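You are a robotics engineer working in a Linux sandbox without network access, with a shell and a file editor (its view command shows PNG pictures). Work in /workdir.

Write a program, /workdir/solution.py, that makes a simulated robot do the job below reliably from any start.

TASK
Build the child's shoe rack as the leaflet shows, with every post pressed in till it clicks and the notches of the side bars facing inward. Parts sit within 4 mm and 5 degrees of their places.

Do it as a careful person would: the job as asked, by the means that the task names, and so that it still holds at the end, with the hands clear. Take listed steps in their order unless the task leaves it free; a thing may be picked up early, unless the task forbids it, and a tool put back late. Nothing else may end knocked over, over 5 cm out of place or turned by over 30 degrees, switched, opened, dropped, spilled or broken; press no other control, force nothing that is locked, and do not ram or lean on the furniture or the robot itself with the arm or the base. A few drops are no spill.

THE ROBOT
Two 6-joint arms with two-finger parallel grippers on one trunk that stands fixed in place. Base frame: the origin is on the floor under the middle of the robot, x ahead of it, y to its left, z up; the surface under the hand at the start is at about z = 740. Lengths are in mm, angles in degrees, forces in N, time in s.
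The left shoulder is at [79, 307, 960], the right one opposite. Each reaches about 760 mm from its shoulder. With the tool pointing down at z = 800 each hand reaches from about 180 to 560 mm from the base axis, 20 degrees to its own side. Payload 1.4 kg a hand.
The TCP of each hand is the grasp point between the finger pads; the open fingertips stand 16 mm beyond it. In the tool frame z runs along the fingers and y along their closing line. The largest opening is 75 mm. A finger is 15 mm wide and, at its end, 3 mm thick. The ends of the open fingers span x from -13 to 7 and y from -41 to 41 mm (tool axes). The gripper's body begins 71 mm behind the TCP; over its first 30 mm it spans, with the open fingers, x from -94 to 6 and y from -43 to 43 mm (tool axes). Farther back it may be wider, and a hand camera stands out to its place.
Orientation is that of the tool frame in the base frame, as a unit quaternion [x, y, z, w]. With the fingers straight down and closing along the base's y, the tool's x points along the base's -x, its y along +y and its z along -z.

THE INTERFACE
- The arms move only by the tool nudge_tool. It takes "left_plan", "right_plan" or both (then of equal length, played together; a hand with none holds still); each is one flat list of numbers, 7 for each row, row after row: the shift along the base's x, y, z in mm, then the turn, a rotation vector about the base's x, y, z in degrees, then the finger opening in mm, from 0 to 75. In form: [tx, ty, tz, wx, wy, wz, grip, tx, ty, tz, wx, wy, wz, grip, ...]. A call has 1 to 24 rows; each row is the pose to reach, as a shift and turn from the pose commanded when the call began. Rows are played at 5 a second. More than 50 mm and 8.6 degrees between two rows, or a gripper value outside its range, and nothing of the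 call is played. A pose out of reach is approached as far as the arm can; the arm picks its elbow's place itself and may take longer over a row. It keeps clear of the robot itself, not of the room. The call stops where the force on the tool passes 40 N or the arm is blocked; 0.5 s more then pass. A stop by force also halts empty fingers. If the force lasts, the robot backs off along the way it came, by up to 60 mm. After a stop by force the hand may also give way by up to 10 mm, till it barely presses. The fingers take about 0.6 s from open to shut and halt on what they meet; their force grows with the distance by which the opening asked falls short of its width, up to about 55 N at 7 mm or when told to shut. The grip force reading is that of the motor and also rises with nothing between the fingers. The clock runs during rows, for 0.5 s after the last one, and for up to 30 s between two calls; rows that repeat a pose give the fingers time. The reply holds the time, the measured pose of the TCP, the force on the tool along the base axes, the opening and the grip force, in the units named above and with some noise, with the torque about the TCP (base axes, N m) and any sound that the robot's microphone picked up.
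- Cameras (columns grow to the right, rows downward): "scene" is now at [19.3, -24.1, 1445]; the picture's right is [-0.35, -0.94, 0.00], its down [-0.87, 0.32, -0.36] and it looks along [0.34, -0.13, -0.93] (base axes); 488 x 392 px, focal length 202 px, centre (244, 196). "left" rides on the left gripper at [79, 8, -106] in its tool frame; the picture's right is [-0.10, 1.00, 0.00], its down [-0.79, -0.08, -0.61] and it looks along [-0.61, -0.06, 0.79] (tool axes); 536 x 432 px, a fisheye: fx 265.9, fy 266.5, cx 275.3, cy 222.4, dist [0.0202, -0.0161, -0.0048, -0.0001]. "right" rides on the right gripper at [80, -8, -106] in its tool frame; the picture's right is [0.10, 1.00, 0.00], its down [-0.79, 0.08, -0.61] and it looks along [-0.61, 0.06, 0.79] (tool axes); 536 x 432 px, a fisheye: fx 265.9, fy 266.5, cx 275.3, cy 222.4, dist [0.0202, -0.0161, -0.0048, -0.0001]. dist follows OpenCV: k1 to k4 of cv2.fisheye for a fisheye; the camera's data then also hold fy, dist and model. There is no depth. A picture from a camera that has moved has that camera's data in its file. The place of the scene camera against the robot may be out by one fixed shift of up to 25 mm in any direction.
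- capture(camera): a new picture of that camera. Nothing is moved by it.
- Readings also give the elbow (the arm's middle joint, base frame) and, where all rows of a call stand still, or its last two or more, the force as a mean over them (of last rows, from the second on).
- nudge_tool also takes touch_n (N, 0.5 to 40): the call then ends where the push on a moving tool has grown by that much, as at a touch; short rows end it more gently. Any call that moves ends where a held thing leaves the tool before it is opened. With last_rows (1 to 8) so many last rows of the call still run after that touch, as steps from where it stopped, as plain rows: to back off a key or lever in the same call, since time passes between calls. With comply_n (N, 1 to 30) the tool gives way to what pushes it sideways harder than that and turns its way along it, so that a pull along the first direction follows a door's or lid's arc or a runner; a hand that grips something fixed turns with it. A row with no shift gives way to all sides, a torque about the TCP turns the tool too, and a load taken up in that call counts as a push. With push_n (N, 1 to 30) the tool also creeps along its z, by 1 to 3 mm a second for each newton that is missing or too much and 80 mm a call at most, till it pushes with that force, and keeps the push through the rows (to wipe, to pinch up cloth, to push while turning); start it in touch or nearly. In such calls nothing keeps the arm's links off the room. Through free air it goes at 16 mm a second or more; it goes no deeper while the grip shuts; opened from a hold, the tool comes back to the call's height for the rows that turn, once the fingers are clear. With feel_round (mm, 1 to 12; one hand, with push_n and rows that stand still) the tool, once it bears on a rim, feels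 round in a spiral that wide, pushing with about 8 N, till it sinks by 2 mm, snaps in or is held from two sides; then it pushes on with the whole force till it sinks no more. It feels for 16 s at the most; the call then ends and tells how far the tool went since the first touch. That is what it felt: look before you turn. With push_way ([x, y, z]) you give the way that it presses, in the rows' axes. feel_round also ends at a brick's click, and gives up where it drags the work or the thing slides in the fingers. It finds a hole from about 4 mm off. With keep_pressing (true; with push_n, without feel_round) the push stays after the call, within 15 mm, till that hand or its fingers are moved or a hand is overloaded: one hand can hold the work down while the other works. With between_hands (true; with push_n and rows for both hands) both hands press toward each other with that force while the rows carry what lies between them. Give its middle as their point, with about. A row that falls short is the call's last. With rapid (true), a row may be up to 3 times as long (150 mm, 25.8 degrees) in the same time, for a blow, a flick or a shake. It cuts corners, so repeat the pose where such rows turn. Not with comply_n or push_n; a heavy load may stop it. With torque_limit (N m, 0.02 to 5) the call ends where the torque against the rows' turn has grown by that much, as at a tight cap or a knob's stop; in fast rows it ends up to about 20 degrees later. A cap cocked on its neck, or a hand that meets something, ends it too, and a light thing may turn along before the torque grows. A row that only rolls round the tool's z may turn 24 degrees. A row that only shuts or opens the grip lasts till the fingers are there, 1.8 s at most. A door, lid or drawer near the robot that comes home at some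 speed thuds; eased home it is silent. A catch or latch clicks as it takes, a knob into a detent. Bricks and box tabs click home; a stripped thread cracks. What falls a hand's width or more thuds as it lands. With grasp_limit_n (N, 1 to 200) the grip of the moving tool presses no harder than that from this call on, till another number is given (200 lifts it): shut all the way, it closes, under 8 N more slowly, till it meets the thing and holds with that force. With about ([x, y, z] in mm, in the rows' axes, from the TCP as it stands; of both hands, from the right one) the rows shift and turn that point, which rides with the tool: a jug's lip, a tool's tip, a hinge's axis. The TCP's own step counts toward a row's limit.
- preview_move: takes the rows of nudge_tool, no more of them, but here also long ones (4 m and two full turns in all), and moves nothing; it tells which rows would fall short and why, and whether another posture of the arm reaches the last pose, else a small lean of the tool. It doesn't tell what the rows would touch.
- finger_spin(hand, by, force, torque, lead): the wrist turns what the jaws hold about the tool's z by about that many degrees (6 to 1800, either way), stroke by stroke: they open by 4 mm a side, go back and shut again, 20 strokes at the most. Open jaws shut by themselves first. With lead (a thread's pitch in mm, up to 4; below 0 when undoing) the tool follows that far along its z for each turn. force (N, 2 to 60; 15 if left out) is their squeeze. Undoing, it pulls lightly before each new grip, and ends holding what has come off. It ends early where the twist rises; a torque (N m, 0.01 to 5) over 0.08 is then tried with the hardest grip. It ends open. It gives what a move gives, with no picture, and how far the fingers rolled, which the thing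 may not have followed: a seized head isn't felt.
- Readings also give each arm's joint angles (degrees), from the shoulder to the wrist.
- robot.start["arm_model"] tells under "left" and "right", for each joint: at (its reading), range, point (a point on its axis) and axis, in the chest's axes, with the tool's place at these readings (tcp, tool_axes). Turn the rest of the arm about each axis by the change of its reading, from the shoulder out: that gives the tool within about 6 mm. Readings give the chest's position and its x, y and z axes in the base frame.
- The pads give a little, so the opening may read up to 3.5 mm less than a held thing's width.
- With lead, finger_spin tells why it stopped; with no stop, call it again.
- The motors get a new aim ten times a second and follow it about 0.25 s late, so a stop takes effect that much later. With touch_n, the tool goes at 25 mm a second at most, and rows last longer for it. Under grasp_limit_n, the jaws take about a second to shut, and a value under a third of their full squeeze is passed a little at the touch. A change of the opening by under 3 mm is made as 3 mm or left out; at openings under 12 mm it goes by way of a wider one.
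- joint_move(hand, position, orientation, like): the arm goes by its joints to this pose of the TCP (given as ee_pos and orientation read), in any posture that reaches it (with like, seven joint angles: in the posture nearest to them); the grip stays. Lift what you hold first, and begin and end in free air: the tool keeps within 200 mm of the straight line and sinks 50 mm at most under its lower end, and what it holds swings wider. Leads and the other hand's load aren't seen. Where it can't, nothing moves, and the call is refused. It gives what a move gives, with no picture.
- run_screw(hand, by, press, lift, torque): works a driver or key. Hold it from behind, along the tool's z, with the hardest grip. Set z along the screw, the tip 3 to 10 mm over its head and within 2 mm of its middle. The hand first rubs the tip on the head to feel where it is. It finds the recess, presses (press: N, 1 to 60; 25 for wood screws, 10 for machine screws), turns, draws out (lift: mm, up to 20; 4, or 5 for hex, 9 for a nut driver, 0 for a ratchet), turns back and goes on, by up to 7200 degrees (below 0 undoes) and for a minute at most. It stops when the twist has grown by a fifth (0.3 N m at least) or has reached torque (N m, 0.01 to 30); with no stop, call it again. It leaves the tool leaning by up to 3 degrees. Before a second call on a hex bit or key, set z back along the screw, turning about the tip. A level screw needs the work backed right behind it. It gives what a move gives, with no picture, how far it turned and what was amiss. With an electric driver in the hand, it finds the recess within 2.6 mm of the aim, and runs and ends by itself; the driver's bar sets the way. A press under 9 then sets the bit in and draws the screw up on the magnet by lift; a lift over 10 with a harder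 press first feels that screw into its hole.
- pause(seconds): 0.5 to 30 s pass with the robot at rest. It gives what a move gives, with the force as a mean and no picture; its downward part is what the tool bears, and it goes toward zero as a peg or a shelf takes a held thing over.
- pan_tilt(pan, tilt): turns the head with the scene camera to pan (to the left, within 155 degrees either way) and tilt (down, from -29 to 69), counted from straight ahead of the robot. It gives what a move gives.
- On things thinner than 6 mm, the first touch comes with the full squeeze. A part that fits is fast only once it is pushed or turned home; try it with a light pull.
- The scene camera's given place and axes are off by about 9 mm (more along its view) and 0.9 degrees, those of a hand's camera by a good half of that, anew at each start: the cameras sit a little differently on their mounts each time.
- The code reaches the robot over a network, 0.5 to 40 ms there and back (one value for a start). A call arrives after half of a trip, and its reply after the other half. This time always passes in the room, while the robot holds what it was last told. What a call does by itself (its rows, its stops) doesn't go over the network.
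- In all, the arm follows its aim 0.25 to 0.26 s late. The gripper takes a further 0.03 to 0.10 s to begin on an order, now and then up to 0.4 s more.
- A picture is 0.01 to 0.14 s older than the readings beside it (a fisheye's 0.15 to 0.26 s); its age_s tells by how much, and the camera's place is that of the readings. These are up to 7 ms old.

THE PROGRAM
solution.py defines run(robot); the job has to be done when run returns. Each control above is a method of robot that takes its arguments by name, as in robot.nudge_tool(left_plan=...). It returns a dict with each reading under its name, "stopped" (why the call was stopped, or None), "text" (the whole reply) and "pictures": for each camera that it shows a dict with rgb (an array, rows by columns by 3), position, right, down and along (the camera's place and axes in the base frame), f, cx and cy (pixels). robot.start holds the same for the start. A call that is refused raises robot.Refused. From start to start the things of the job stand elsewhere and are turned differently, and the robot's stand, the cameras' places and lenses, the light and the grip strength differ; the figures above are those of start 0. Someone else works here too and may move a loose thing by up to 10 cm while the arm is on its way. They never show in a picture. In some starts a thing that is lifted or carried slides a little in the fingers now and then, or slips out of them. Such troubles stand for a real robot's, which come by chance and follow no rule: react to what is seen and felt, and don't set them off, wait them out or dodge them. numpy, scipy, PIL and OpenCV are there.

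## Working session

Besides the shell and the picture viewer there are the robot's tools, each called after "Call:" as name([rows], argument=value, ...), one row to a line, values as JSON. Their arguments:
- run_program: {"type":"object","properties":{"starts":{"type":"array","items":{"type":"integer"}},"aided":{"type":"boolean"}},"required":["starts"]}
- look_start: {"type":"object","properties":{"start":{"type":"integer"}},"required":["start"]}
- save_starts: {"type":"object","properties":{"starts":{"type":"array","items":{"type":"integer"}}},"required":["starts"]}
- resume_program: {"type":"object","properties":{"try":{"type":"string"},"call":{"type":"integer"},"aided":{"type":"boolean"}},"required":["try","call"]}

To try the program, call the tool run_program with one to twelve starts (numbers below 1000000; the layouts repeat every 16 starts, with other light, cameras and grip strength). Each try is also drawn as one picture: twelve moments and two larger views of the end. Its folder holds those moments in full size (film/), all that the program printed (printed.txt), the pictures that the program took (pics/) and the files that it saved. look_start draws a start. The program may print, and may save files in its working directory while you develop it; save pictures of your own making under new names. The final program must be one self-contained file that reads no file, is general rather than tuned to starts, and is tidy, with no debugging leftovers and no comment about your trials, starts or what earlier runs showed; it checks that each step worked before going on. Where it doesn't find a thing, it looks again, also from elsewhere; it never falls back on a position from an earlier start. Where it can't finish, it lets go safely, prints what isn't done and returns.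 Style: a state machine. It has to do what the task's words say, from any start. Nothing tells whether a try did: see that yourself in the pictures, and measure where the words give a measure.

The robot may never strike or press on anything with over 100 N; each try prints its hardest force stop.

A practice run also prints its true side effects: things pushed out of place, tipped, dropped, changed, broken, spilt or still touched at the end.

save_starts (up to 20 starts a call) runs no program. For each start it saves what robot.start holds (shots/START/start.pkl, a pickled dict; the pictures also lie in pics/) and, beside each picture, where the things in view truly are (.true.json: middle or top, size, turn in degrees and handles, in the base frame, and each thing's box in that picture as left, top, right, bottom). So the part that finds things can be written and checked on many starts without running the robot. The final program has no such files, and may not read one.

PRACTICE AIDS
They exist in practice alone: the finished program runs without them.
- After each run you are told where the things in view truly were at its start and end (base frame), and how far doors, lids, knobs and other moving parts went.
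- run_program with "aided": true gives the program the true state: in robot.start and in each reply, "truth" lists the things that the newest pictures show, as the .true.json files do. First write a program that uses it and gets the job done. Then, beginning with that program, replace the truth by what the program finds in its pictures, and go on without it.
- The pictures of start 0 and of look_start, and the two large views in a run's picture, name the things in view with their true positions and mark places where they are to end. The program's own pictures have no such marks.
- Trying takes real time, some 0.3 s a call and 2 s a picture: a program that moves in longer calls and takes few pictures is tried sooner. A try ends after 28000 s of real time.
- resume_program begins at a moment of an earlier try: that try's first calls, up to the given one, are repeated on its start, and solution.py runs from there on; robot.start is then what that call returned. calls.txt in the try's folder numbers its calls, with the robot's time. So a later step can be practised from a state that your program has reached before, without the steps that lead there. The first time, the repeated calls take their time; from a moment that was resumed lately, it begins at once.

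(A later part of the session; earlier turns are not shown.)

```bash
cd /workdir && cat src/c_belief.py
```

```text
# ---------------------------------------------------------------- what is believed about the arms and the things

class Thing:
    """One thing of the kit. Its pose is None while it is not found, and counts from the tool while it is held."""

    def __init__(self, kind, slot):
        self.kind, self.slot = kind, slot
        self.pose = self.hand = self.base = None
        self.built = False
        self.side = 0.0
        self.seen = self.misses = 0


class Belief:
    """A Kalman filter over the errors of both arms' joints, the cameras' mounts and the poses of the things.

    A joint truly stands at its reading plus an offset, its play, its sag under the arm's weight and a slow drift.
    """

    PLAY = np.array([0.22, 0.16, 0.1, 0.08, 0.12, 0.1]) * DEG
    SAG = np.array([0, 0.1, 0.1, 0.5, 0.5, 0]) * DEG
    USUAL_TORQUE = np.array([0, 7, 5.5, 0.5, 0, 0])
    DRIFT = np.array([0.12, 0.12, 0.15, 0.15, 0.15, 0.15]) * DEG

    def __init__(self, start):
        self.kin = {hand: Kinematics(start, hand) for hand in HANDS}
        self.joints = {"left": slice(0, 24), "right": slice(24, 48)}
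        self.lenses = {"left": slice(48, 54), "right": slice(54, 60), "scene": slice(60, 66)}
        self.things = [Thing(kind, slice(66 + 6 * i, 72 + 6 * i)) for i, kind in enumerate(KIT)]
        self.shelf = self.things[0]
        self.size = self.things[-1].slot.stop
        self.P = np.zeros((self.size, self.size))
        self.errors = {hand: np.r_[np.zeros(6), self.PLAY, self.SAG, np.zeros(6)] for hand in HANDS}
        self.mounts = dict(MOUNTS, scene=np.eye(4))
        self.q, self.lean, self.opening = {}, {}, {}
        for hand in HANDS:
            deviations = np.r_[np.full(6, 1.8 * DEG), np.full(6, 0.06 * DEG), 0.7 * self.SAG, self.DRIFT]
            self.P[self.joints[hand], self.joints[hand]] = np.diag(deviations ** 2)
            self.P[self.lenses[hand], self.lenses[hand]] = spread([2.5, 2.5, 7], 0.35)

    def of(self, *kinds):
        return [t for t in self.things if t.kind in kinds]

    def known(self):
        return [t for t in self.things if t.pose is not None]

    def held(self, hand):
        return next((t for t in self.things if t.hand == hand), None)

    def group(self, thing):
        """The thing and all that stands in it."""
        return [thing] + [t for t in self.known() if t.base is thing]

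    # The arms.

    def moved(self, hand, q, lean, opening):
        """Takes new joint readings, and the side (-1 to 1) toward which each joint was last driven."""
        if hand in self.q:
            keep = np.exp(-norm(q - self.q[hand]) / (60 * DEG))
            drift = np.arange(self.size)[self.joints[hand]][18:]
            self.errors[hand][18:] *= keep
            self.P[drift] *= keep
            self.P[:, drift] *= keep
            self.P[drift, drift] += (1 - keep ** 2) * self.DRIFT ** 2 + (0.04 * DEG * (lean - self.lean[hand])) ** 2
        self.q[hand], self.lean[hand], self.opening[hand] = q, lean, opening

    def jolt(self, hand):
        """The arm is bent by a touch, or springs back from one."""
        drift = np.arange(self.size)[self.joints[hand]][18:]
        self.P[drift, drift] += self.DRIFT ** 2

    def head_at(self, T):
        slot = self.lenses["scene"]
        self.mounts["scene"], self.P[slot], self.P[:, slot] = T, 0, 0
        self.P[slot, slot] = spread(16, 0.7)

    def error_terms(self, hand, q, lean):
        sag = self.kin[hand].weight_torque(q) - self.USUAL_TORQUE
        return np.hstack([np.eye(6), np.diag(-lean), np.diag(sag), np.eye(6)])

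    def joint_error(self, hand, q, lean):
        return self.error_terms(hand, q, lean) @ self.errors[hand]

    def angles(self, hand):
        return self.q[hand] + self.joint_error(hand, self.q[hand], self.lean[hand])

    def tool(self, hand):
        return self.kin[hand].forward(self.angles(hand))

    def arm(self, hand):
        return arm_balls(self.kin[hand], self.angles(hand), self.opening[hand])[0]

    # Poses, and how they move (as twists in the base frame) with the filter's state.

    def camera(self, name):
        return self.tool(name) @ self.mounts[name] if name in HANDS else self.mounts[name]

    def where(self, thing):
        return self.tool(thing.hand) @ thing.pose if thing.hand else thing.pose

    def hand_moves(self, hand):
        moves = np.zeros((6, self.size))
        if hand in HANDS:
            terms = self.error_terms(hand, self.q[hand], self.lean[hand])
            moves[:, self.joints[hand]] = self.kin[hand].jacobian(self.angles(hand), np.zeros(3)) @ terms
        return moves

    def camera_moves(self, name):
        moves = self.hand_moves(name)
        moves[:, self.lenses[name]] = adjoint(self.camera(name))
        return moves

    def thing_moves(self, thing):
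        moves = self.hand_moves(thing.hand)
        moves[:, thing.slot] = adjoint(self.where(thing))
        return moves

    def doubt(self, thing, moves):
        """Covariance of the thing's pose, in its own axes, against something that moves as given."""
        A = adjoint(inv(self.where(thing))) @ (self.thing_moves(thing) - moves)
        return A @ self.P @ A.T

    # Measurements.

    def observe(self, residual, information, slope):
        """Weighs in a cost r' H r / 2 + slope' r; residual() gives the twist r and its derivative by the state."""
        total = np.zeros(self.size)
        for _ in range(3):
            r, A = residual()
            PA = self.P @ A.T
            gain = PA @ np.linalg.inv(np.eye(6) + information @ A @ PA)
            step = -gain @ (information @ (r - A @ total) + slope) - total
            total += step
            for hand in HANDS:
                self.errors[hand] += step[self.joints[hand]]
            for name, slot in self.lenses.items():
                self.mounts[name] = self.mounts[name] @ twist(step[slot])
            for thing in self.known():
                thing.pose = thing.pose @ twist(step[thing.slot])
            if np.abs(A @ step)[:3].max() < 1.5 and np.abs(A @ step)[3:].max() < 0.5 * DEG:
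                break
        self.P -= gain @ information @ PA.T
        self.P = (self.P + self.P.T) / 2

    def observe_thing(self, name, thing, fit):
        def residual():
            T = self.where(thing)
            moves = self.thing_moves(thing) - self.camera_moves(name)
            return local(self.camera(name) @ fit.pose, T), adjoint(inv(T)) @ moves
        self.observe(residual, fit.information, fit.slope)

    def observe_mount(self, hand, mount, information, slope):
        self.observe(lambda: (local(mount, self.mounts[hand]), np.eye(self.size)[self.lenses[hand]]), information, slope)

    # Things that are moved.

    def derive(self, thing, A, noise):
        """From now on the thing's error is A times the state, plus noise."""
        rows = A @ self.P
        self.P[thing.slot], self.P[:, thing.slot] = rows, rows.T
        self.P[thing.slot, thing.slot] = rows @ A.T + noise

    def put(self, thing, T, noise, base=None):
        """Sets a thing, with all that stands in it, down at T: by itself or fixed to a base."""
        riders = [(rider, inv(thing.pose) @ rider.pose) for rider in self.group(thing)[1:]]
        thing.pose, thing.hand, thing.base, thing.misses = T, None, base, 0
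        moves = self.thing_moves(base) if base else np.zeros((6, self.size))
        self.derive(thing, adjoint(inv(T)) @ moves, noise)
        for rider, seat in riders:
            self.put(rider, T @ seat, SEATED, thing)

    def loosen(self, thing, frame, covariance):
        """The thing, with all that stands in it, may have moved by a twist in the axes of the frame."""
        A = np.zeros((self.size, 6))
        for member in self.group(thing):
            A[member.slot] = adjoint(inv(self.where(member)) @ frame)
        self.P += A @ covariance @ A.T

    def hand_to(self, thing, hand):
        """The thing stays where it is, and rides with the hand (or, for None, with nothing) from now on."""
        T = self.where(thing)
        self.derive(thing, adjoint(inv(T)) @ (self.thing_moves(thing) - self.hand_moves(hand)), 0)
        thing.pose, thing.hand, thing.base = inv(self.tool(hand)) @ T if hand else T, hand, None

    def clamp(self, thing):
        """The jaws have centred the held thing and laid it against their faces."""
        R, y = thing.pose[:3, :3], np.array([0, 1.0, 0])
        if thing.kind.round:
            T = aligned(R[:, 2], unit(R[:, 2] * [1, 0, 1])) @ thing.pose
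        else:
            face = R[:, 0] if abs(R[1, 0]) > abs(R[1, 2]) else R[:, 2]
            T = aligned(face, np.sign(face[1]) * y) @ thing.pose
        thing.pose = shifted(T, -y * apply(T, thing.kind.shape.ball[:3])[1])
        A = adjoint(thing.pose)
        free = np.linalg.solve(A, np.diag([1, 0, 1, 0, 1, 0]) @ A)
        noise = carried(spread([1, 0.25, 1], [0.3, 1.5, 0.3]), np.eye(4), thing.pose)
        self.derive(thing, free @ np.eye(self.size)[thing.slot], noise)

    def turn_round(self, thing):
        """A bar's notches are on its other side."""
        thing.pose = thing.pose @ turn("z", 180)
        self.derive(thing, adjoint(turn("z", 180)) @ np.eye(self.size)[thing.slot], 0)

    def lose(self, thing):
        thing.pose = thing.hand = thing.base = None
        thing.built, thing.side, thing.misses = False, 0.0, 0
```

```bash
cd /workdir && cat src/d_sight.py
```

```text
# ---------------------------------------------------------------- pictures

def stand_out(rgb, colour):
    """A number for each pixel that is high on things of the colour and low round them."""
    r, g, b = rgb[..., 0], rgb[..., 1], rgb[..., 2]
    if colour == "teal":
        return 3 * (g - r) / (g + r + 30)
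    if colour == "orange":
        return 3 * (r - g) / (g + r + 30)
    if colour == "wood":
        return 0.7 * np.log(np.maximum(r - b, 0) + 30) + 0.3 * np.log(g + 20)
    if colour == "silver":
        return np.log(np.minimum(r, 0.5 * (r + b)) + 20)
    return -1.4 * np.log(np.maximum(np.maximum(r, g), b) + 20)


def sample(image, uv):
    flat = uv.astype(np.float32).reshape(len(uv), -1, 2)
    values = cv2.remap(image, flat[..., 0], flat[..., 1], cv2.INTER_LINEAR, borderMode=cv2.BORDER_REPLICATE)
    return values.reshape(uv.shape[:-1] + image.shape[2:])


class View:
    """One picture with its lens. Points are given in the camera's axes."""

    def __init__(self, name, picture):
        self.name, self.rgb = name, picture["rgb"].astype(np.float32)
        self.focal = np.array([picture["f"], picture.get("fy", picture["f"])])
        self.centre = np.array([picture["cx"], picture["cy"]]) - 0.5
        self.bend = np.r_[picture["dist"][::-1], 1] if picture.get("model") == "fisheye" else None
        axes = np.array([picture["right"], picture["down"], picture["along"]]).T
        self.given = pose(Rotation.from_matrix(axes).as_matrix(), picture["position"])
        self.open = np.zeros(self.rgb.shape[:2], np.uint8)
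        self.open[5:-5, 5:-5] = 1
        self.signals = {}

    def pixels(self, P):
        if self.bend is None:
            return P[..., :2] / np.maximum(P[..., 2:], 1e-3) * self.focal + self.centre
        radius = norm(P[..., :2]) + 1e-9
        angle = np.arctan2(radius, P[..., 2])
        bent = angle * np.polyval(self.bend, np.minimum(angle ** 2, 1.6))
        return P[..., :2] * (bent / radius)[..., None] * self.focal + self.centre

    def cover(self, mask, points, grow):
        """Clears the mask where the hull of the points is seen."""
        hull = cv2.convexHull(np.clip(self.pixels(points), -2000, 2000).astype(np.int32))
        cv2.fillConvexPoly(mask, hull, 0)
        cv2.polylines(mask, [hull], True, 0, 2 * grow)

    def cover_hand(self, mount, opening):
        """Leaves out the rim of the fisheye and what the camera's own gripper hides."""
        rows, columns = np.indices(self.open.shape)
        self.open[(np.hypot(columns - self.centre[0], rows - self.centre[1]) > 262) | (rows > self.centre[1] + 72)] = 0
        for side, (a, b) in itertools.product((-1, 1), zip(FINGER, FINGER[1:])):
            corners = [(x, side * (opening / 2 + y), z) for z, thickness, _, back in (a, b)
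                       for x in (back, FINGER_FRONT) for y in (0, thickness)]
            self.cover(self.open, apply(inv(mount), corners), 5)

    def shows(self, P, mask=None):
        mask = self.open if mask is None else mask
        uv = np.clip(self.pixels(P) + 0.5, 0, np.array(mask.shape[::-1]) - 1).astype(int)
        return mask[uv[..., 1], uv[..., 0]] > 0

    def signal(self, colour):
        if colour not in self.signals:
            self.signals[colour] = cv2.GaussianBlur(stand_out(self.rgb, colour), (0, 0), 1.0)
        return self.signals[colour]

    def linearise(self, X, points, out):
        """For outline points of a thing at X: pixels, outward normals, and how the pixels move with its twist."""
        P, R = apply(X, points), X[:3, :3]
        uv = self.pixels(P)
        shift = np.stack([(self.pixels(P + 0.01 * axis) - uv) / 0.01 for axis in R.T], -1)
        moves = np.concatenate([shift, np.cross(points[:, None], shift)], -1)
        along = (shift @ np.cross(out, points - inv(X)[:3, 3])[..., None])[..., 0]
        normal = unit(along[:, ::-1] * [1, -1])
        normal *= np.sign(np.sum(normal * (shift @ out[..., None])[..., 0], 1))[:, None]
        return uv, normal, moves

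    def edges(self, uv, normal, colour, reach):
        """How far out along each normal the colour ends, and whether it does so within reach."""
        def profile(offsets):
            line = uv[:, None] + offsets[..., None] * normal[:, None]
            return sum(sample(self.rgb, line + k * normal[:, None, ::-1] * [1, -1]) for k in (-1, 0, 1)) / 3
        steps = np.arange(-reach.max() - 3, reach.max() + 3, 0.5)
        fall = -2 * gaussian_filter1d(stand_out(profile(steps[None]), colour), 1.6, axis=1, order=1)
        peak = (fall >= maximum_filter(fall, (1, 3))) & (np.abs(steps) <= reach[:, None]) & (fall > 0.08)
        best = np.argmax(peak * (np.minimum(fall, 0.25) * np.exp(-0.5 * (steps / reach[:, None]) ** 2) + 0.2 * fall), 1)
        offset = steps[best]
        near = profile(offset[:, None] + np.arange(-2, 2.1, 0.5))
        step = near[:, :1] - near[:, -1:]
        inside = np.sum((near - near[:, -1:]) * step, 2) / (np.sum(step ** 2, 2) + 1e-3)
        return offset + np.clip(np.clip(inside, -0.2, 1.2).sum(1) / 2 - 2.25, -1, 1), peak.any(1)


class Fit:
    """A thing's pose in a camera's axes, what the picture tells about it, and the share of its outline that was met."""

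    def __init__(self, X, information, slope, share, count):
        self.pose, self.information, self.slope, self.share, self.count = X, information, slope, share, count


class Sight:
    """Lays the outlines of the things over the edges in a picture, and finds things that are not known."""

    def __init__(self, belief):
        self.belief = belief
        self.random = np.random.default_rng(0)

    def view(self, name, picture):
        view = View(name, picture)
        if name in HANDS:
            view.cover_hand(self.belief.mounts[name], self.belief.opening[name])
        else:
            self.belief.head_at(view.given)
        return view

    def surroundings(self, name, camera=None, thing=None):
        """The arms and the other things that may stand in the way, in the camera's axes."""
        back = inv(self.belief.camera(name) if camera is None else camera)
        gone = self.belief.group(thing) if thing and thing.misses > 1 else [thing]
        things = [(t.kind, back @ self.belief.where(t)) for t in self.belief.known() if t not in gone]
        arms = np.vstack([self.belief.arm(hand) for hand in HANDS if hand != name])
        return things, moved_balls(back, arms) + [0, 0, 0, 3]

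    @staticmethod
    def unhidden(points, beside, colour, things, arms):
        """Which points are in plain view, with nothing of like colour behind the points beside them."""
        rays, far = unit(np.vstack([points, beside])), np.tile(norm(points), 2)
        outer = np.arange(len(rays)) >= len(points)
        depth = cast_balls(arms, np.zeros(3), rays).min(1)
        bad = (depth < far) | (outer & np.isfinite(depth) & (colour == "black"))
        for kind, X in things:
            eye, turned_rays = inv(X)[:3, 3], rays @ X[:3, :3]
            near = np.flatnonzero(np.isfinite(cast_balls(kind.shape.ball[None] + [0, 0, 0, 4], eye, turned_rays)))
            if len(near):
                depth = kind.shape.cast(eye, turned_rays[near])
                alike = np.isfinite(depth) & (kind.colour == colour)
                if colour == "black":
                    alike |= kind.shape.shows_hole(eye, turned_rays[near])
                bad[near] |= (depth < far[near] - 0.5) | (outer[near] & alike)
        return ~bad.reshape(2, -1).any(0)

    def outline(self, view, kind, X, surroundings):
        points, out = kind.shape.outline(inv(X)[:3, 3], view.focal[0])
        P = apply(X, points)
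        pixel = out @ X[:3, :3].T * norm(P)[:, None] / view.focal[0]
        keep = np.flatnonzero(view.shows(P))
        keep = keep[self.unhidden((P - pixel)[keep], (P + 3 * pixel)[keep], kind.colour, *surroundings)]
        return points[keep], out[keep]

    def search(self, view, kind, X, doubt, points, out):
        """Tries poses within the doubt for the best contrast across the outline."""
        every = max(1, len(points) // 100)
        uv, normal, moves = view.linearise(X, points[::every], out[::every])
        root = np.linalg.cholesky(doubt)
        _, sizes, ways = np.linalg.svd((normal[:, None] @ moves)[:, 0] @ root / np.sqrt(len(uv)), full_matrices=False)
        if sizes[0] < 1.2:
            return X
        signal, best = view.signal(kind.colour), np.zeros(6)
        for width in (2.8 * (sizes > 0.8), np.minimum(1, 2.5 / sizes) * (sizes > 0.8)):
            count = int(np.clip(np.prod(np.maximum(1, width * sizes)), 40, 12000))
            tries = best + width * np.vstack([np.zeros(6), self.random.uniform(-1, 1, (count, 6))])
            there = uv + (tries @ ways @ root.T @ moves.reshape(-1, 6).T).reshape(len(tries), -1, 2)
            contrast = np.clip(sample(signal, there - 2.5 * normal) - sample(signal, there + 2.5 * normal), -0.1, 0.5)
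            best = tries[np.argmax(contrast.mean(1) - 0.002 * np.sum(tries ** 2, 1))]
        return X @ twist(root @ ways.T @ best)

    def fit(self, view, kind, start, doubt, surroundings):
        """The pose near start at which the outline meets the picture's edges; None if too little of it is in view."""
        doubt = doubt + spread(0.05, 0.02)
        points, out = self.outline(view, kind, start, surroundings)
        if len(points) < 12:
            return None
        X = self.search(view, kind, start, doubt, points, out)
        soft = kind.colour == "silver"
        prior = np.zeros((7, 7))
        prior[:6, :6], prior[6, 6] = np.linalg.inv(doubt), 0.3 if soft else 3
        H = None
        for _ in range(3):
            points, out = self.outline(view, kind, X, surroundings)
            if len(points) < 12:
                return None
            uv, normal, moves = view.linearise(X, points, out)
            J = np.c_[(normal[:, None] @ moves)[:, 0], np.ones(len(uv))]
            unsure = np.linalg.inv(prior + (J.T @ J / len(J) if H is None else H / 20))
            reach = np.clip(1.5 + soft + 1.5 * np.sqrt(np.sum(J @ unsure * J, 1)), 2, 18)
            offset, found = view.edges(uv, normal, kind.colour, reach)
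            x, away = np.zeros(7), np.r_[local(start, X), 0]
            for scale in (2, 1, 0.5, 0, 0):
                residual = offset - J @ x
                weight = found * 4 * min(1, 80 / len(J)) / (1 + (residual / (0.7 + soft + scale * reach / 3)) ** 2) ** 2
                H = J.T @ (weight[:, None] * J)
                x = np.linalg.solve(H + prior, J.T @ (weight * offset) - prior @ away)
            X = X @ twist(x[:6])
        residual = offset - J @ x
        information = H[:6, :6] - np.outer(H[6, :6], H[6, :6]) / (H[6, 6] + prior[6, 6])
        floor = spread([0.9, 0.9, 0.3], 0.15) if soft else spread(0.15, 0.3 / kind.length / DEG)
        floor *= max(1, norm(apply(X, points).mean(0)) / view.focal[0]) ** 2
        blunt = np.linalg.inv(np.eye(6) + information @ floor)
        share = np.mean(found & (np.abs(residual) < 1.2 + soft))
        return Fit(X, blunt @ information, -blunt @ J[:, :6].T @ (weight * residual), share, len(J))

    def follow(self, view, thing):
        """Refines a known thing's pose, and counts whether it was seen or missed."""
        belief = self.belief
        X = inv(belief.camera(view.name)) @ belief.where(thing)
        doubt = belief.doubt(thing, belief.camera_moves(view.name))
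        fit = self.fit(view, thing.kind, X, doubt, self.surroundings(view.name, thing=thing))
        if fit and fit.share > 0.5:
            belief.observe_thing(view.name, thing, fit)
            thing.seen, thing.misses = thing.seen + 1, 0
            if thing.kind in BARS and not thing.built and abs(thing.side) < 2:
                self.tell_side(view, thing, fit.pose)
        elif fit and fit.count > 25 and fit.share < 0.35:
            thing.misses += 1
        return fit

    def follow_all(self, view, things):
        """Follows the things, the largest in the picture first, since they steady the camera's pose for the rest."""
        back = inv(self.belief.camera(view.name))

        def prominence(thing):
            balls = moved_balls(back @ self.belief.where(thing), thing.kind.balls)
            return np.sum(view.shows(balls[:, :3]) * np.sqrt(balls[:, 3]) / norm(balls[:, :3])) * (1 - 0.7 * thing.kind.round)
        return {thing: self.follow(view, thing) for thing in sorted(things, key=prominence, reverse=True)}

    def tell_side(self, view, bar, X):
        """Weighs on which side a bar's notches are, by which way round its faces explain the shading better."""
        grid = np.stack(np.meshgrid(np.arange(-8, 8.1, 1), np.arange(-52, 52.1, 1.3), [32.5]), -1).reshape(-1, 3)
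        P = apply(X, grid)
        P = P[view.shows(P)]
        P = P[self.unhidden(P, P, None, *self.surroundings(view.name, thing=bar))]
        if len(P) < 500:
            return
        shade, left_over = np.log(sample(view.rgb, view.pixels(P)[None])[0].max(1) + 20), []
        for T in (X, X @ turn("z", 180)):
            eye, rays = inv(T)[:3, 3], unit(P) @ T[:3, :3]
            hit = eye + rays * np.minimum(bar.kind.shape.cast(eye, rays), 1e4)[:, None]
            face = np.select([norm(hit) > 200, hit[:, 2] > 33.6, np.abs(hit[:, 0]) > 9.1, np.abs(hit[:, 2] - 19) < 0.1,
                              np.abs(hit[:, 0] + 6) < 0.1], range(5), 5)
            means = np.bincount(face, shade) / np.maximum(np.bincount(face), 1)
            left_over.append(np.mean((shade - means[face]) ** 2))
        bar.side += np.log(left_over[1] / left_over[0]) * len(P) / len(grid)
        if bar.side < 0:
            bar.side = -bar.side
            self.belief.turn_round(bar)

    def from_above(self, view, height, xs, ys):
        """Pixels of a level grid over the table, and its points in the camera's axes."""
        grid = np.stack(np.meshgrid(xs, ys, [TABLE + height], indexing="ij"), -1)[:, :, 0]
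        P = apply(inv(self.belief.camera(view.name)), grid)
        return view.pixels(P), P

    def bare(self, view, thing=None):
        """Mask of the pixels that no known thing and no arm accounts for."""
        mask, (things, arms) = view.open.copy(), self.surroundings(view.name, thing=thing)
        for kind, X in things:
            points = apply(X, kind.shape.points)
            if view.shows(points).any():
                view.cover(mask, points, 2)
        for x, y, z, r in arms[arms[:, 2] > arms[:, 3]]:
            view.cover(mask, apply(aligned(UP, unit([x, y, z])), RING * r) + [x, y, z], 1)
        return mask

    def candidates(self, view, kind, depths, thing=None):
        """Places and headings on the table at which a blob of the kind's colour and size lies, the clearest first."""
        cell = 2.5 if kind.round else 4.0
        xs, ys = np.arange(*depths, cell), np.arange(-700, 700, cell)
        uv, P = self.from_above(view, 12 if kind.round else 24, xs, ys)
        usable = view.shows(P, self.bare(view, thing)) & (norm(P) < (1100 if view.name == "scene" else 520))
        if usable.sum() < 500:
            return []
        values = sample(view.signal(kind.colour), uv)
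        values = np.clip(values - np.median(values[usable]), -0.2, 0.8) * usable.astype(np.float32)
        offsets = np.arange(-int(kind.shape.ball[3] / cell) - 6, 1) * cell
        offsets = np.stack(np.meshgrid(*[np.r_[offsets, -offsets[-2::-1]]] * 2, indexing="ij"), -1)
        headings, responses = np.arange(0, 180, 2 if kind is RAIL else 5), []
        for angle in headings:
            plan = offsets @ turn("z", angle)[:2, :2]
            beyond = np.min([(np.abs(plan - box[:2]) - box[2:]).max(2) for box in kind.footprint], 0)
            inner, ring = (beyond < 0) * 1.0, (np.abs(beyond - 9) < 5) * 1.0
            responses.append(cv2.filter2D(values, -1, inner / inner.sum() - ring / ring.sum(), borderType=cv2.BORDER_CONSTANT))
        best, which = np.max(responses, 0), np.argmax(responses, 0)
        peaks = np.argwhere((best == maximum_filter(best, int(44 / cell))) & (best > 0.17))
        return [(xs[i], ys[j], headings[which[i, j]]) for i, j in sorted(peaks, key=lambda p: -best[tuple(p)])[:8]]

    def locate(self, view, thing, x, y, angle):
        """The best fit of the thing, lying in any of its ways, near a place on the table: score, fit and resting pose."""
        belief, kind, fits = self.belief, thing.kind, []
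        back, surroundings = inv(belief.camera(view.name)), self.surroundings(view.name, thing=thing)
        frame = at(x, y, TABLE) @ turn("z", angle)
        for rest in kind.rests:
            A = adjoint(inv(frame @ rest)) @ belief.camera_moves(view.name)
            doubt = np.linalg.inv(np.linalg.inv(A @ belief.P @ A.T) + np.linalg.inv(spread(4, 1)))
            doubt += carried(self.lying_doubt(kind, 10), frame, frame @ rest)
            fit = self.fit(view, kind, back @ frame @ rest, doubt, surroundings)
            if fit and kind is RAIL:
                X = self.slide(view, fit.pose)
                fit = None if X is None else self.fit(view, kind, X, spread(1.5, 0.3), surroundings)
            if fit and fit.count > 30 and view.shows(apply(fit.pose, kind.ends)).all():
                fits.append((fit.share - 0.08 * (rest is not kind.rests[0]), fit, frame, rest))
            if fits and fits[0][0] > 0.85:
                break
        return max(fits, key=lambda f: f[0], default=(0,))

    @staticmethod
    def slide(view, X):
        """Moves a rail along itself to where the bright line in the picture ends; None if that has no clear end."""
        z, length = np.arange(-300, 301), int(RAIL.length)
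        lines = apply(X, z[:, None, None] * UP + np.outer([0, -10, 10], unit(np.cross(UP, inv(X)[:3, 3]))))
        values, shown = sample(view.signal("silver"), view.pixels(lines)), view.shows(lines[:, 0])
        ridge = (np.clip(values[:, 0] - values[:, 1:].mean(1), 0, 0.4) - 0.15) * shown
        rise = 8 * gaussian_filter1d(values[:, 0], 2.5, order=1) * shown
        ends = np.clip([rise[:-length], -rise[length:]], 0, 0.6)
        best = np.argmax(np.convolve(ridge, np.ones(length + 1), "valid") / 20 + ends.sum(0))
        return X @ at(0, 0, z[best] + length / 2) if ends[:, best].max() > 0.3 else None

    @staticmethod
    def lying_doubt(kind, mm):
        height = 2 if kind.round else 0.2
        return spread([mm, mm, height], [0.1, 0.08 * height + 0.1, min(8, 0.8 * mm / kind.length / DEG)])

    def discover(self, view, depths):
        """Looks, between two values of x, for the things that have no pose or have twice not been found at it."""
        belief = self.belief
        for kind in [SHELF] if view.name == "scene" else [SHELF, *BARS, BLOCK, HOLDER, POST, RAIL]:
            store = next((t for t in belief.of(*STORES) if STORES[t.kind][0] is kind), None)
            if store and store.pose is None:
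                continue
            if store:
                self.restock(view, store)
            missing = [t for t in belief.of(kind) if t.pose is None
                       or (t.misses > 1 and not (t.base or t.hand or kind in STORES))]
            places = self.candidates(view, kind, depths, missing[0]) if missing else []
            finds = [self.locate(view, missing[0], *place) for place in places]
            least = 0.65 if kind.width else 0.5
            for _, fit, frame, rest in sorted((f for f in finds if f[0] > least), key=lambda f: -f[0]):
                if not missing or self.taken(missing[0], belief.camera(view.name) @ fit.pose):
                    continue
                thing = missing[0]
                belief.put(thing, frame @ rest, carried(self.lying_doubt(kind, 40), frame, frame @ rest))
                belief.observe_thing(view.name, thing, fit)
                thing.side = 0.0
                if kind not in STORES or self.stock(view, thing):
                    self.follow_all(view, belief.group(missing.pop(0)))

    def shows_in(self, view, part, T):
        """The share of a part's outline that the picture shows at T; None if too little would be in view."""
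        X = inv(self.belief.camera(view.name)) @ T
        fit = self.fit(view, part.kind, X, spread(1, 0.3), self.surroundings(view.name, thing=part))
        return fit.share if fit and fit.count > 20 else None

    def stock(self, view, store):
        """Fills the post block or the rail holder; where the picture doesn't show the parts, it was something else."""
        belief, (kind, slots, doubt) = self.belief, STORES[store.kind]
        for part, slot in zip(belief.of(kind), slots):
            belief.put(part, store.pose @ slot, doubt, store)
        shares = [share for part in belief.of(kind) if (share := self.shows_in(view, part, part.pose)) is not None]
        if len(shares) < 4 or np.median(shares) < 0.6:
            for thing in belief.group(store):
                belief.lose(thing)
        return store.pose is not None

    def restock(self, view, store):
        """Looks for missing posts or rails in the free places of their store."""
        kind, slots, doubt = STORES[store.kind]
        for T in store.pose @ np.array(slots):
            part = next((t for t in self.belief.of(kind) if t.pose is None), None)
            if part and not self.taken(part, T, store) and (self.shows_in(view, part, T) or 0) > 0.8:
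                self.belief.put(part, T, doubt, store)

    def taken(self, thing, T, but=None):
        """Whether another thing already fills the place."""
        points = apply(T, thing.kind.balls[:, :3])
        return any(np.mean(t.kind.solid.distance(apply(inv(self.belief.where(t)), points)) < 4) > 0.15
                   for t in self.belief.known() if t is not but and t not in self.belief.group(thing))

    def back_of_table(self, view):
        """Where the window begins, where the leaflet stands before it, and how far to the left the leaflet goes."""
        def step(profile, places):
            rise = gaussian_filter1d(profile, 2.0, order=1)
            return places[np.argmax(rise >= 0.6 * rise.max()) + 2]
        x, y = self.belief.shelf.pose[:2, 3]
        xs, ys = np.arange(x + 90, x + 340, 2.5), np.arange(y - 330, y + 600, 2.5)
        light = sample(view.signal("silver"), self.from_above(view, 0, xs, ys)[0])
        window = step(np.quantile(light[:, ys > y + 150], 0.4, axis=1), xs)
        leaflet = step(np.quantile(light[:, ys < y - 100], 0.3, axis=1), xs)
        strip = light[(xs > leaflet + 5) & (xs < leaflet + 35)][:, ys < y + 100]
        return np.array([window, leaflet, step(np.median(strip, 0)[::-1], ys[ys < y + 100][::-1])])

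    def find_fingers(self, hand, views):
        """Measures how the camera sits on its hand from the open fingers, which stay put in all its pictures."""
        view, edges = views[0], finger_edges()
        images = [cv2.GaussianBlur(np.sqrt(v.rgb + 10), (0, 0), 0.8) for v in views]
        slopes = [(cv2.Sobel(image, -1, 1, 0) / 8, cv2.Sobel(image, -1, 0, 1) / 8) for image in images]

        def strength(uv, normal, used):
            return np.mean([np.minimum(norm(sample(dx, uv) * normal[..., :1] + sample(dy, uv) * normal[..., 1:]), 0.8)
                            for dx, dy in used], 0)
        points, tangents = edges.reshape(-1, 3), np.gradient(edges, axis=1).reshape(-1, 3)
        start = inv(MOUNTS[hand])
        out = unit(np.cross(tangents, points - MOUNTS[hand][:3, 3]))
        normal = view.linearise(start, points, out)[1]
        shifts = np.array(list(itertools.product(np.arange(-9, 9.1, 0.9), np.arange(-9, 9.1, 0.9), range(-20, 21, 2))))
        uv = view.pixels(apply(start, points[::3]) + shifts[:, None])
        X = shifted(start, shifts[np.minimum(strength(uv, normal[::3], slopes[:3]), 0.45).mean(1).argmax()])
        for reach in (3, 2.5, 2, 1.5, 1.5):
            uv, normal, moves = view.linearise(X, points, out)
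            steps = np.arange(-reach, reach + 0.01, 0.125)
            profile = strength(uv[:, None] + steps[:, None] * normal[:, None], normal[:, None], slopes)
            offset = steps[profile.argmax(1)]
            weight = (np.abs(offset) < reach) * (profile.max(1) > 0.2) / (1 + (3 * offset / reach) ** 2)
            J = (normal[:, None] @ moves)[:, 0] @ adjoint(inv(X))
            H, prior = J.T @ (weight[:, None] * J), np.linalg.inv(spread(10, 0.35))
            x = np.linalg.solve(H + prior, J.T @ (weight * offset) + prior @ local(inv(start), inv(X)))
            X = twist(x) @ X
        if weight.mean() > 0.3:
            blunt = np.linalg.inv(np.eye(6) + H @ spread([0.2, 0.2, 0.5], 0.1))
            self.belief.observe_mount(hand, inv(X), blunt @ H, blunt @ J.T @ (weight * (offset - J @ x)))
        return weight.mean() > 0.3
```

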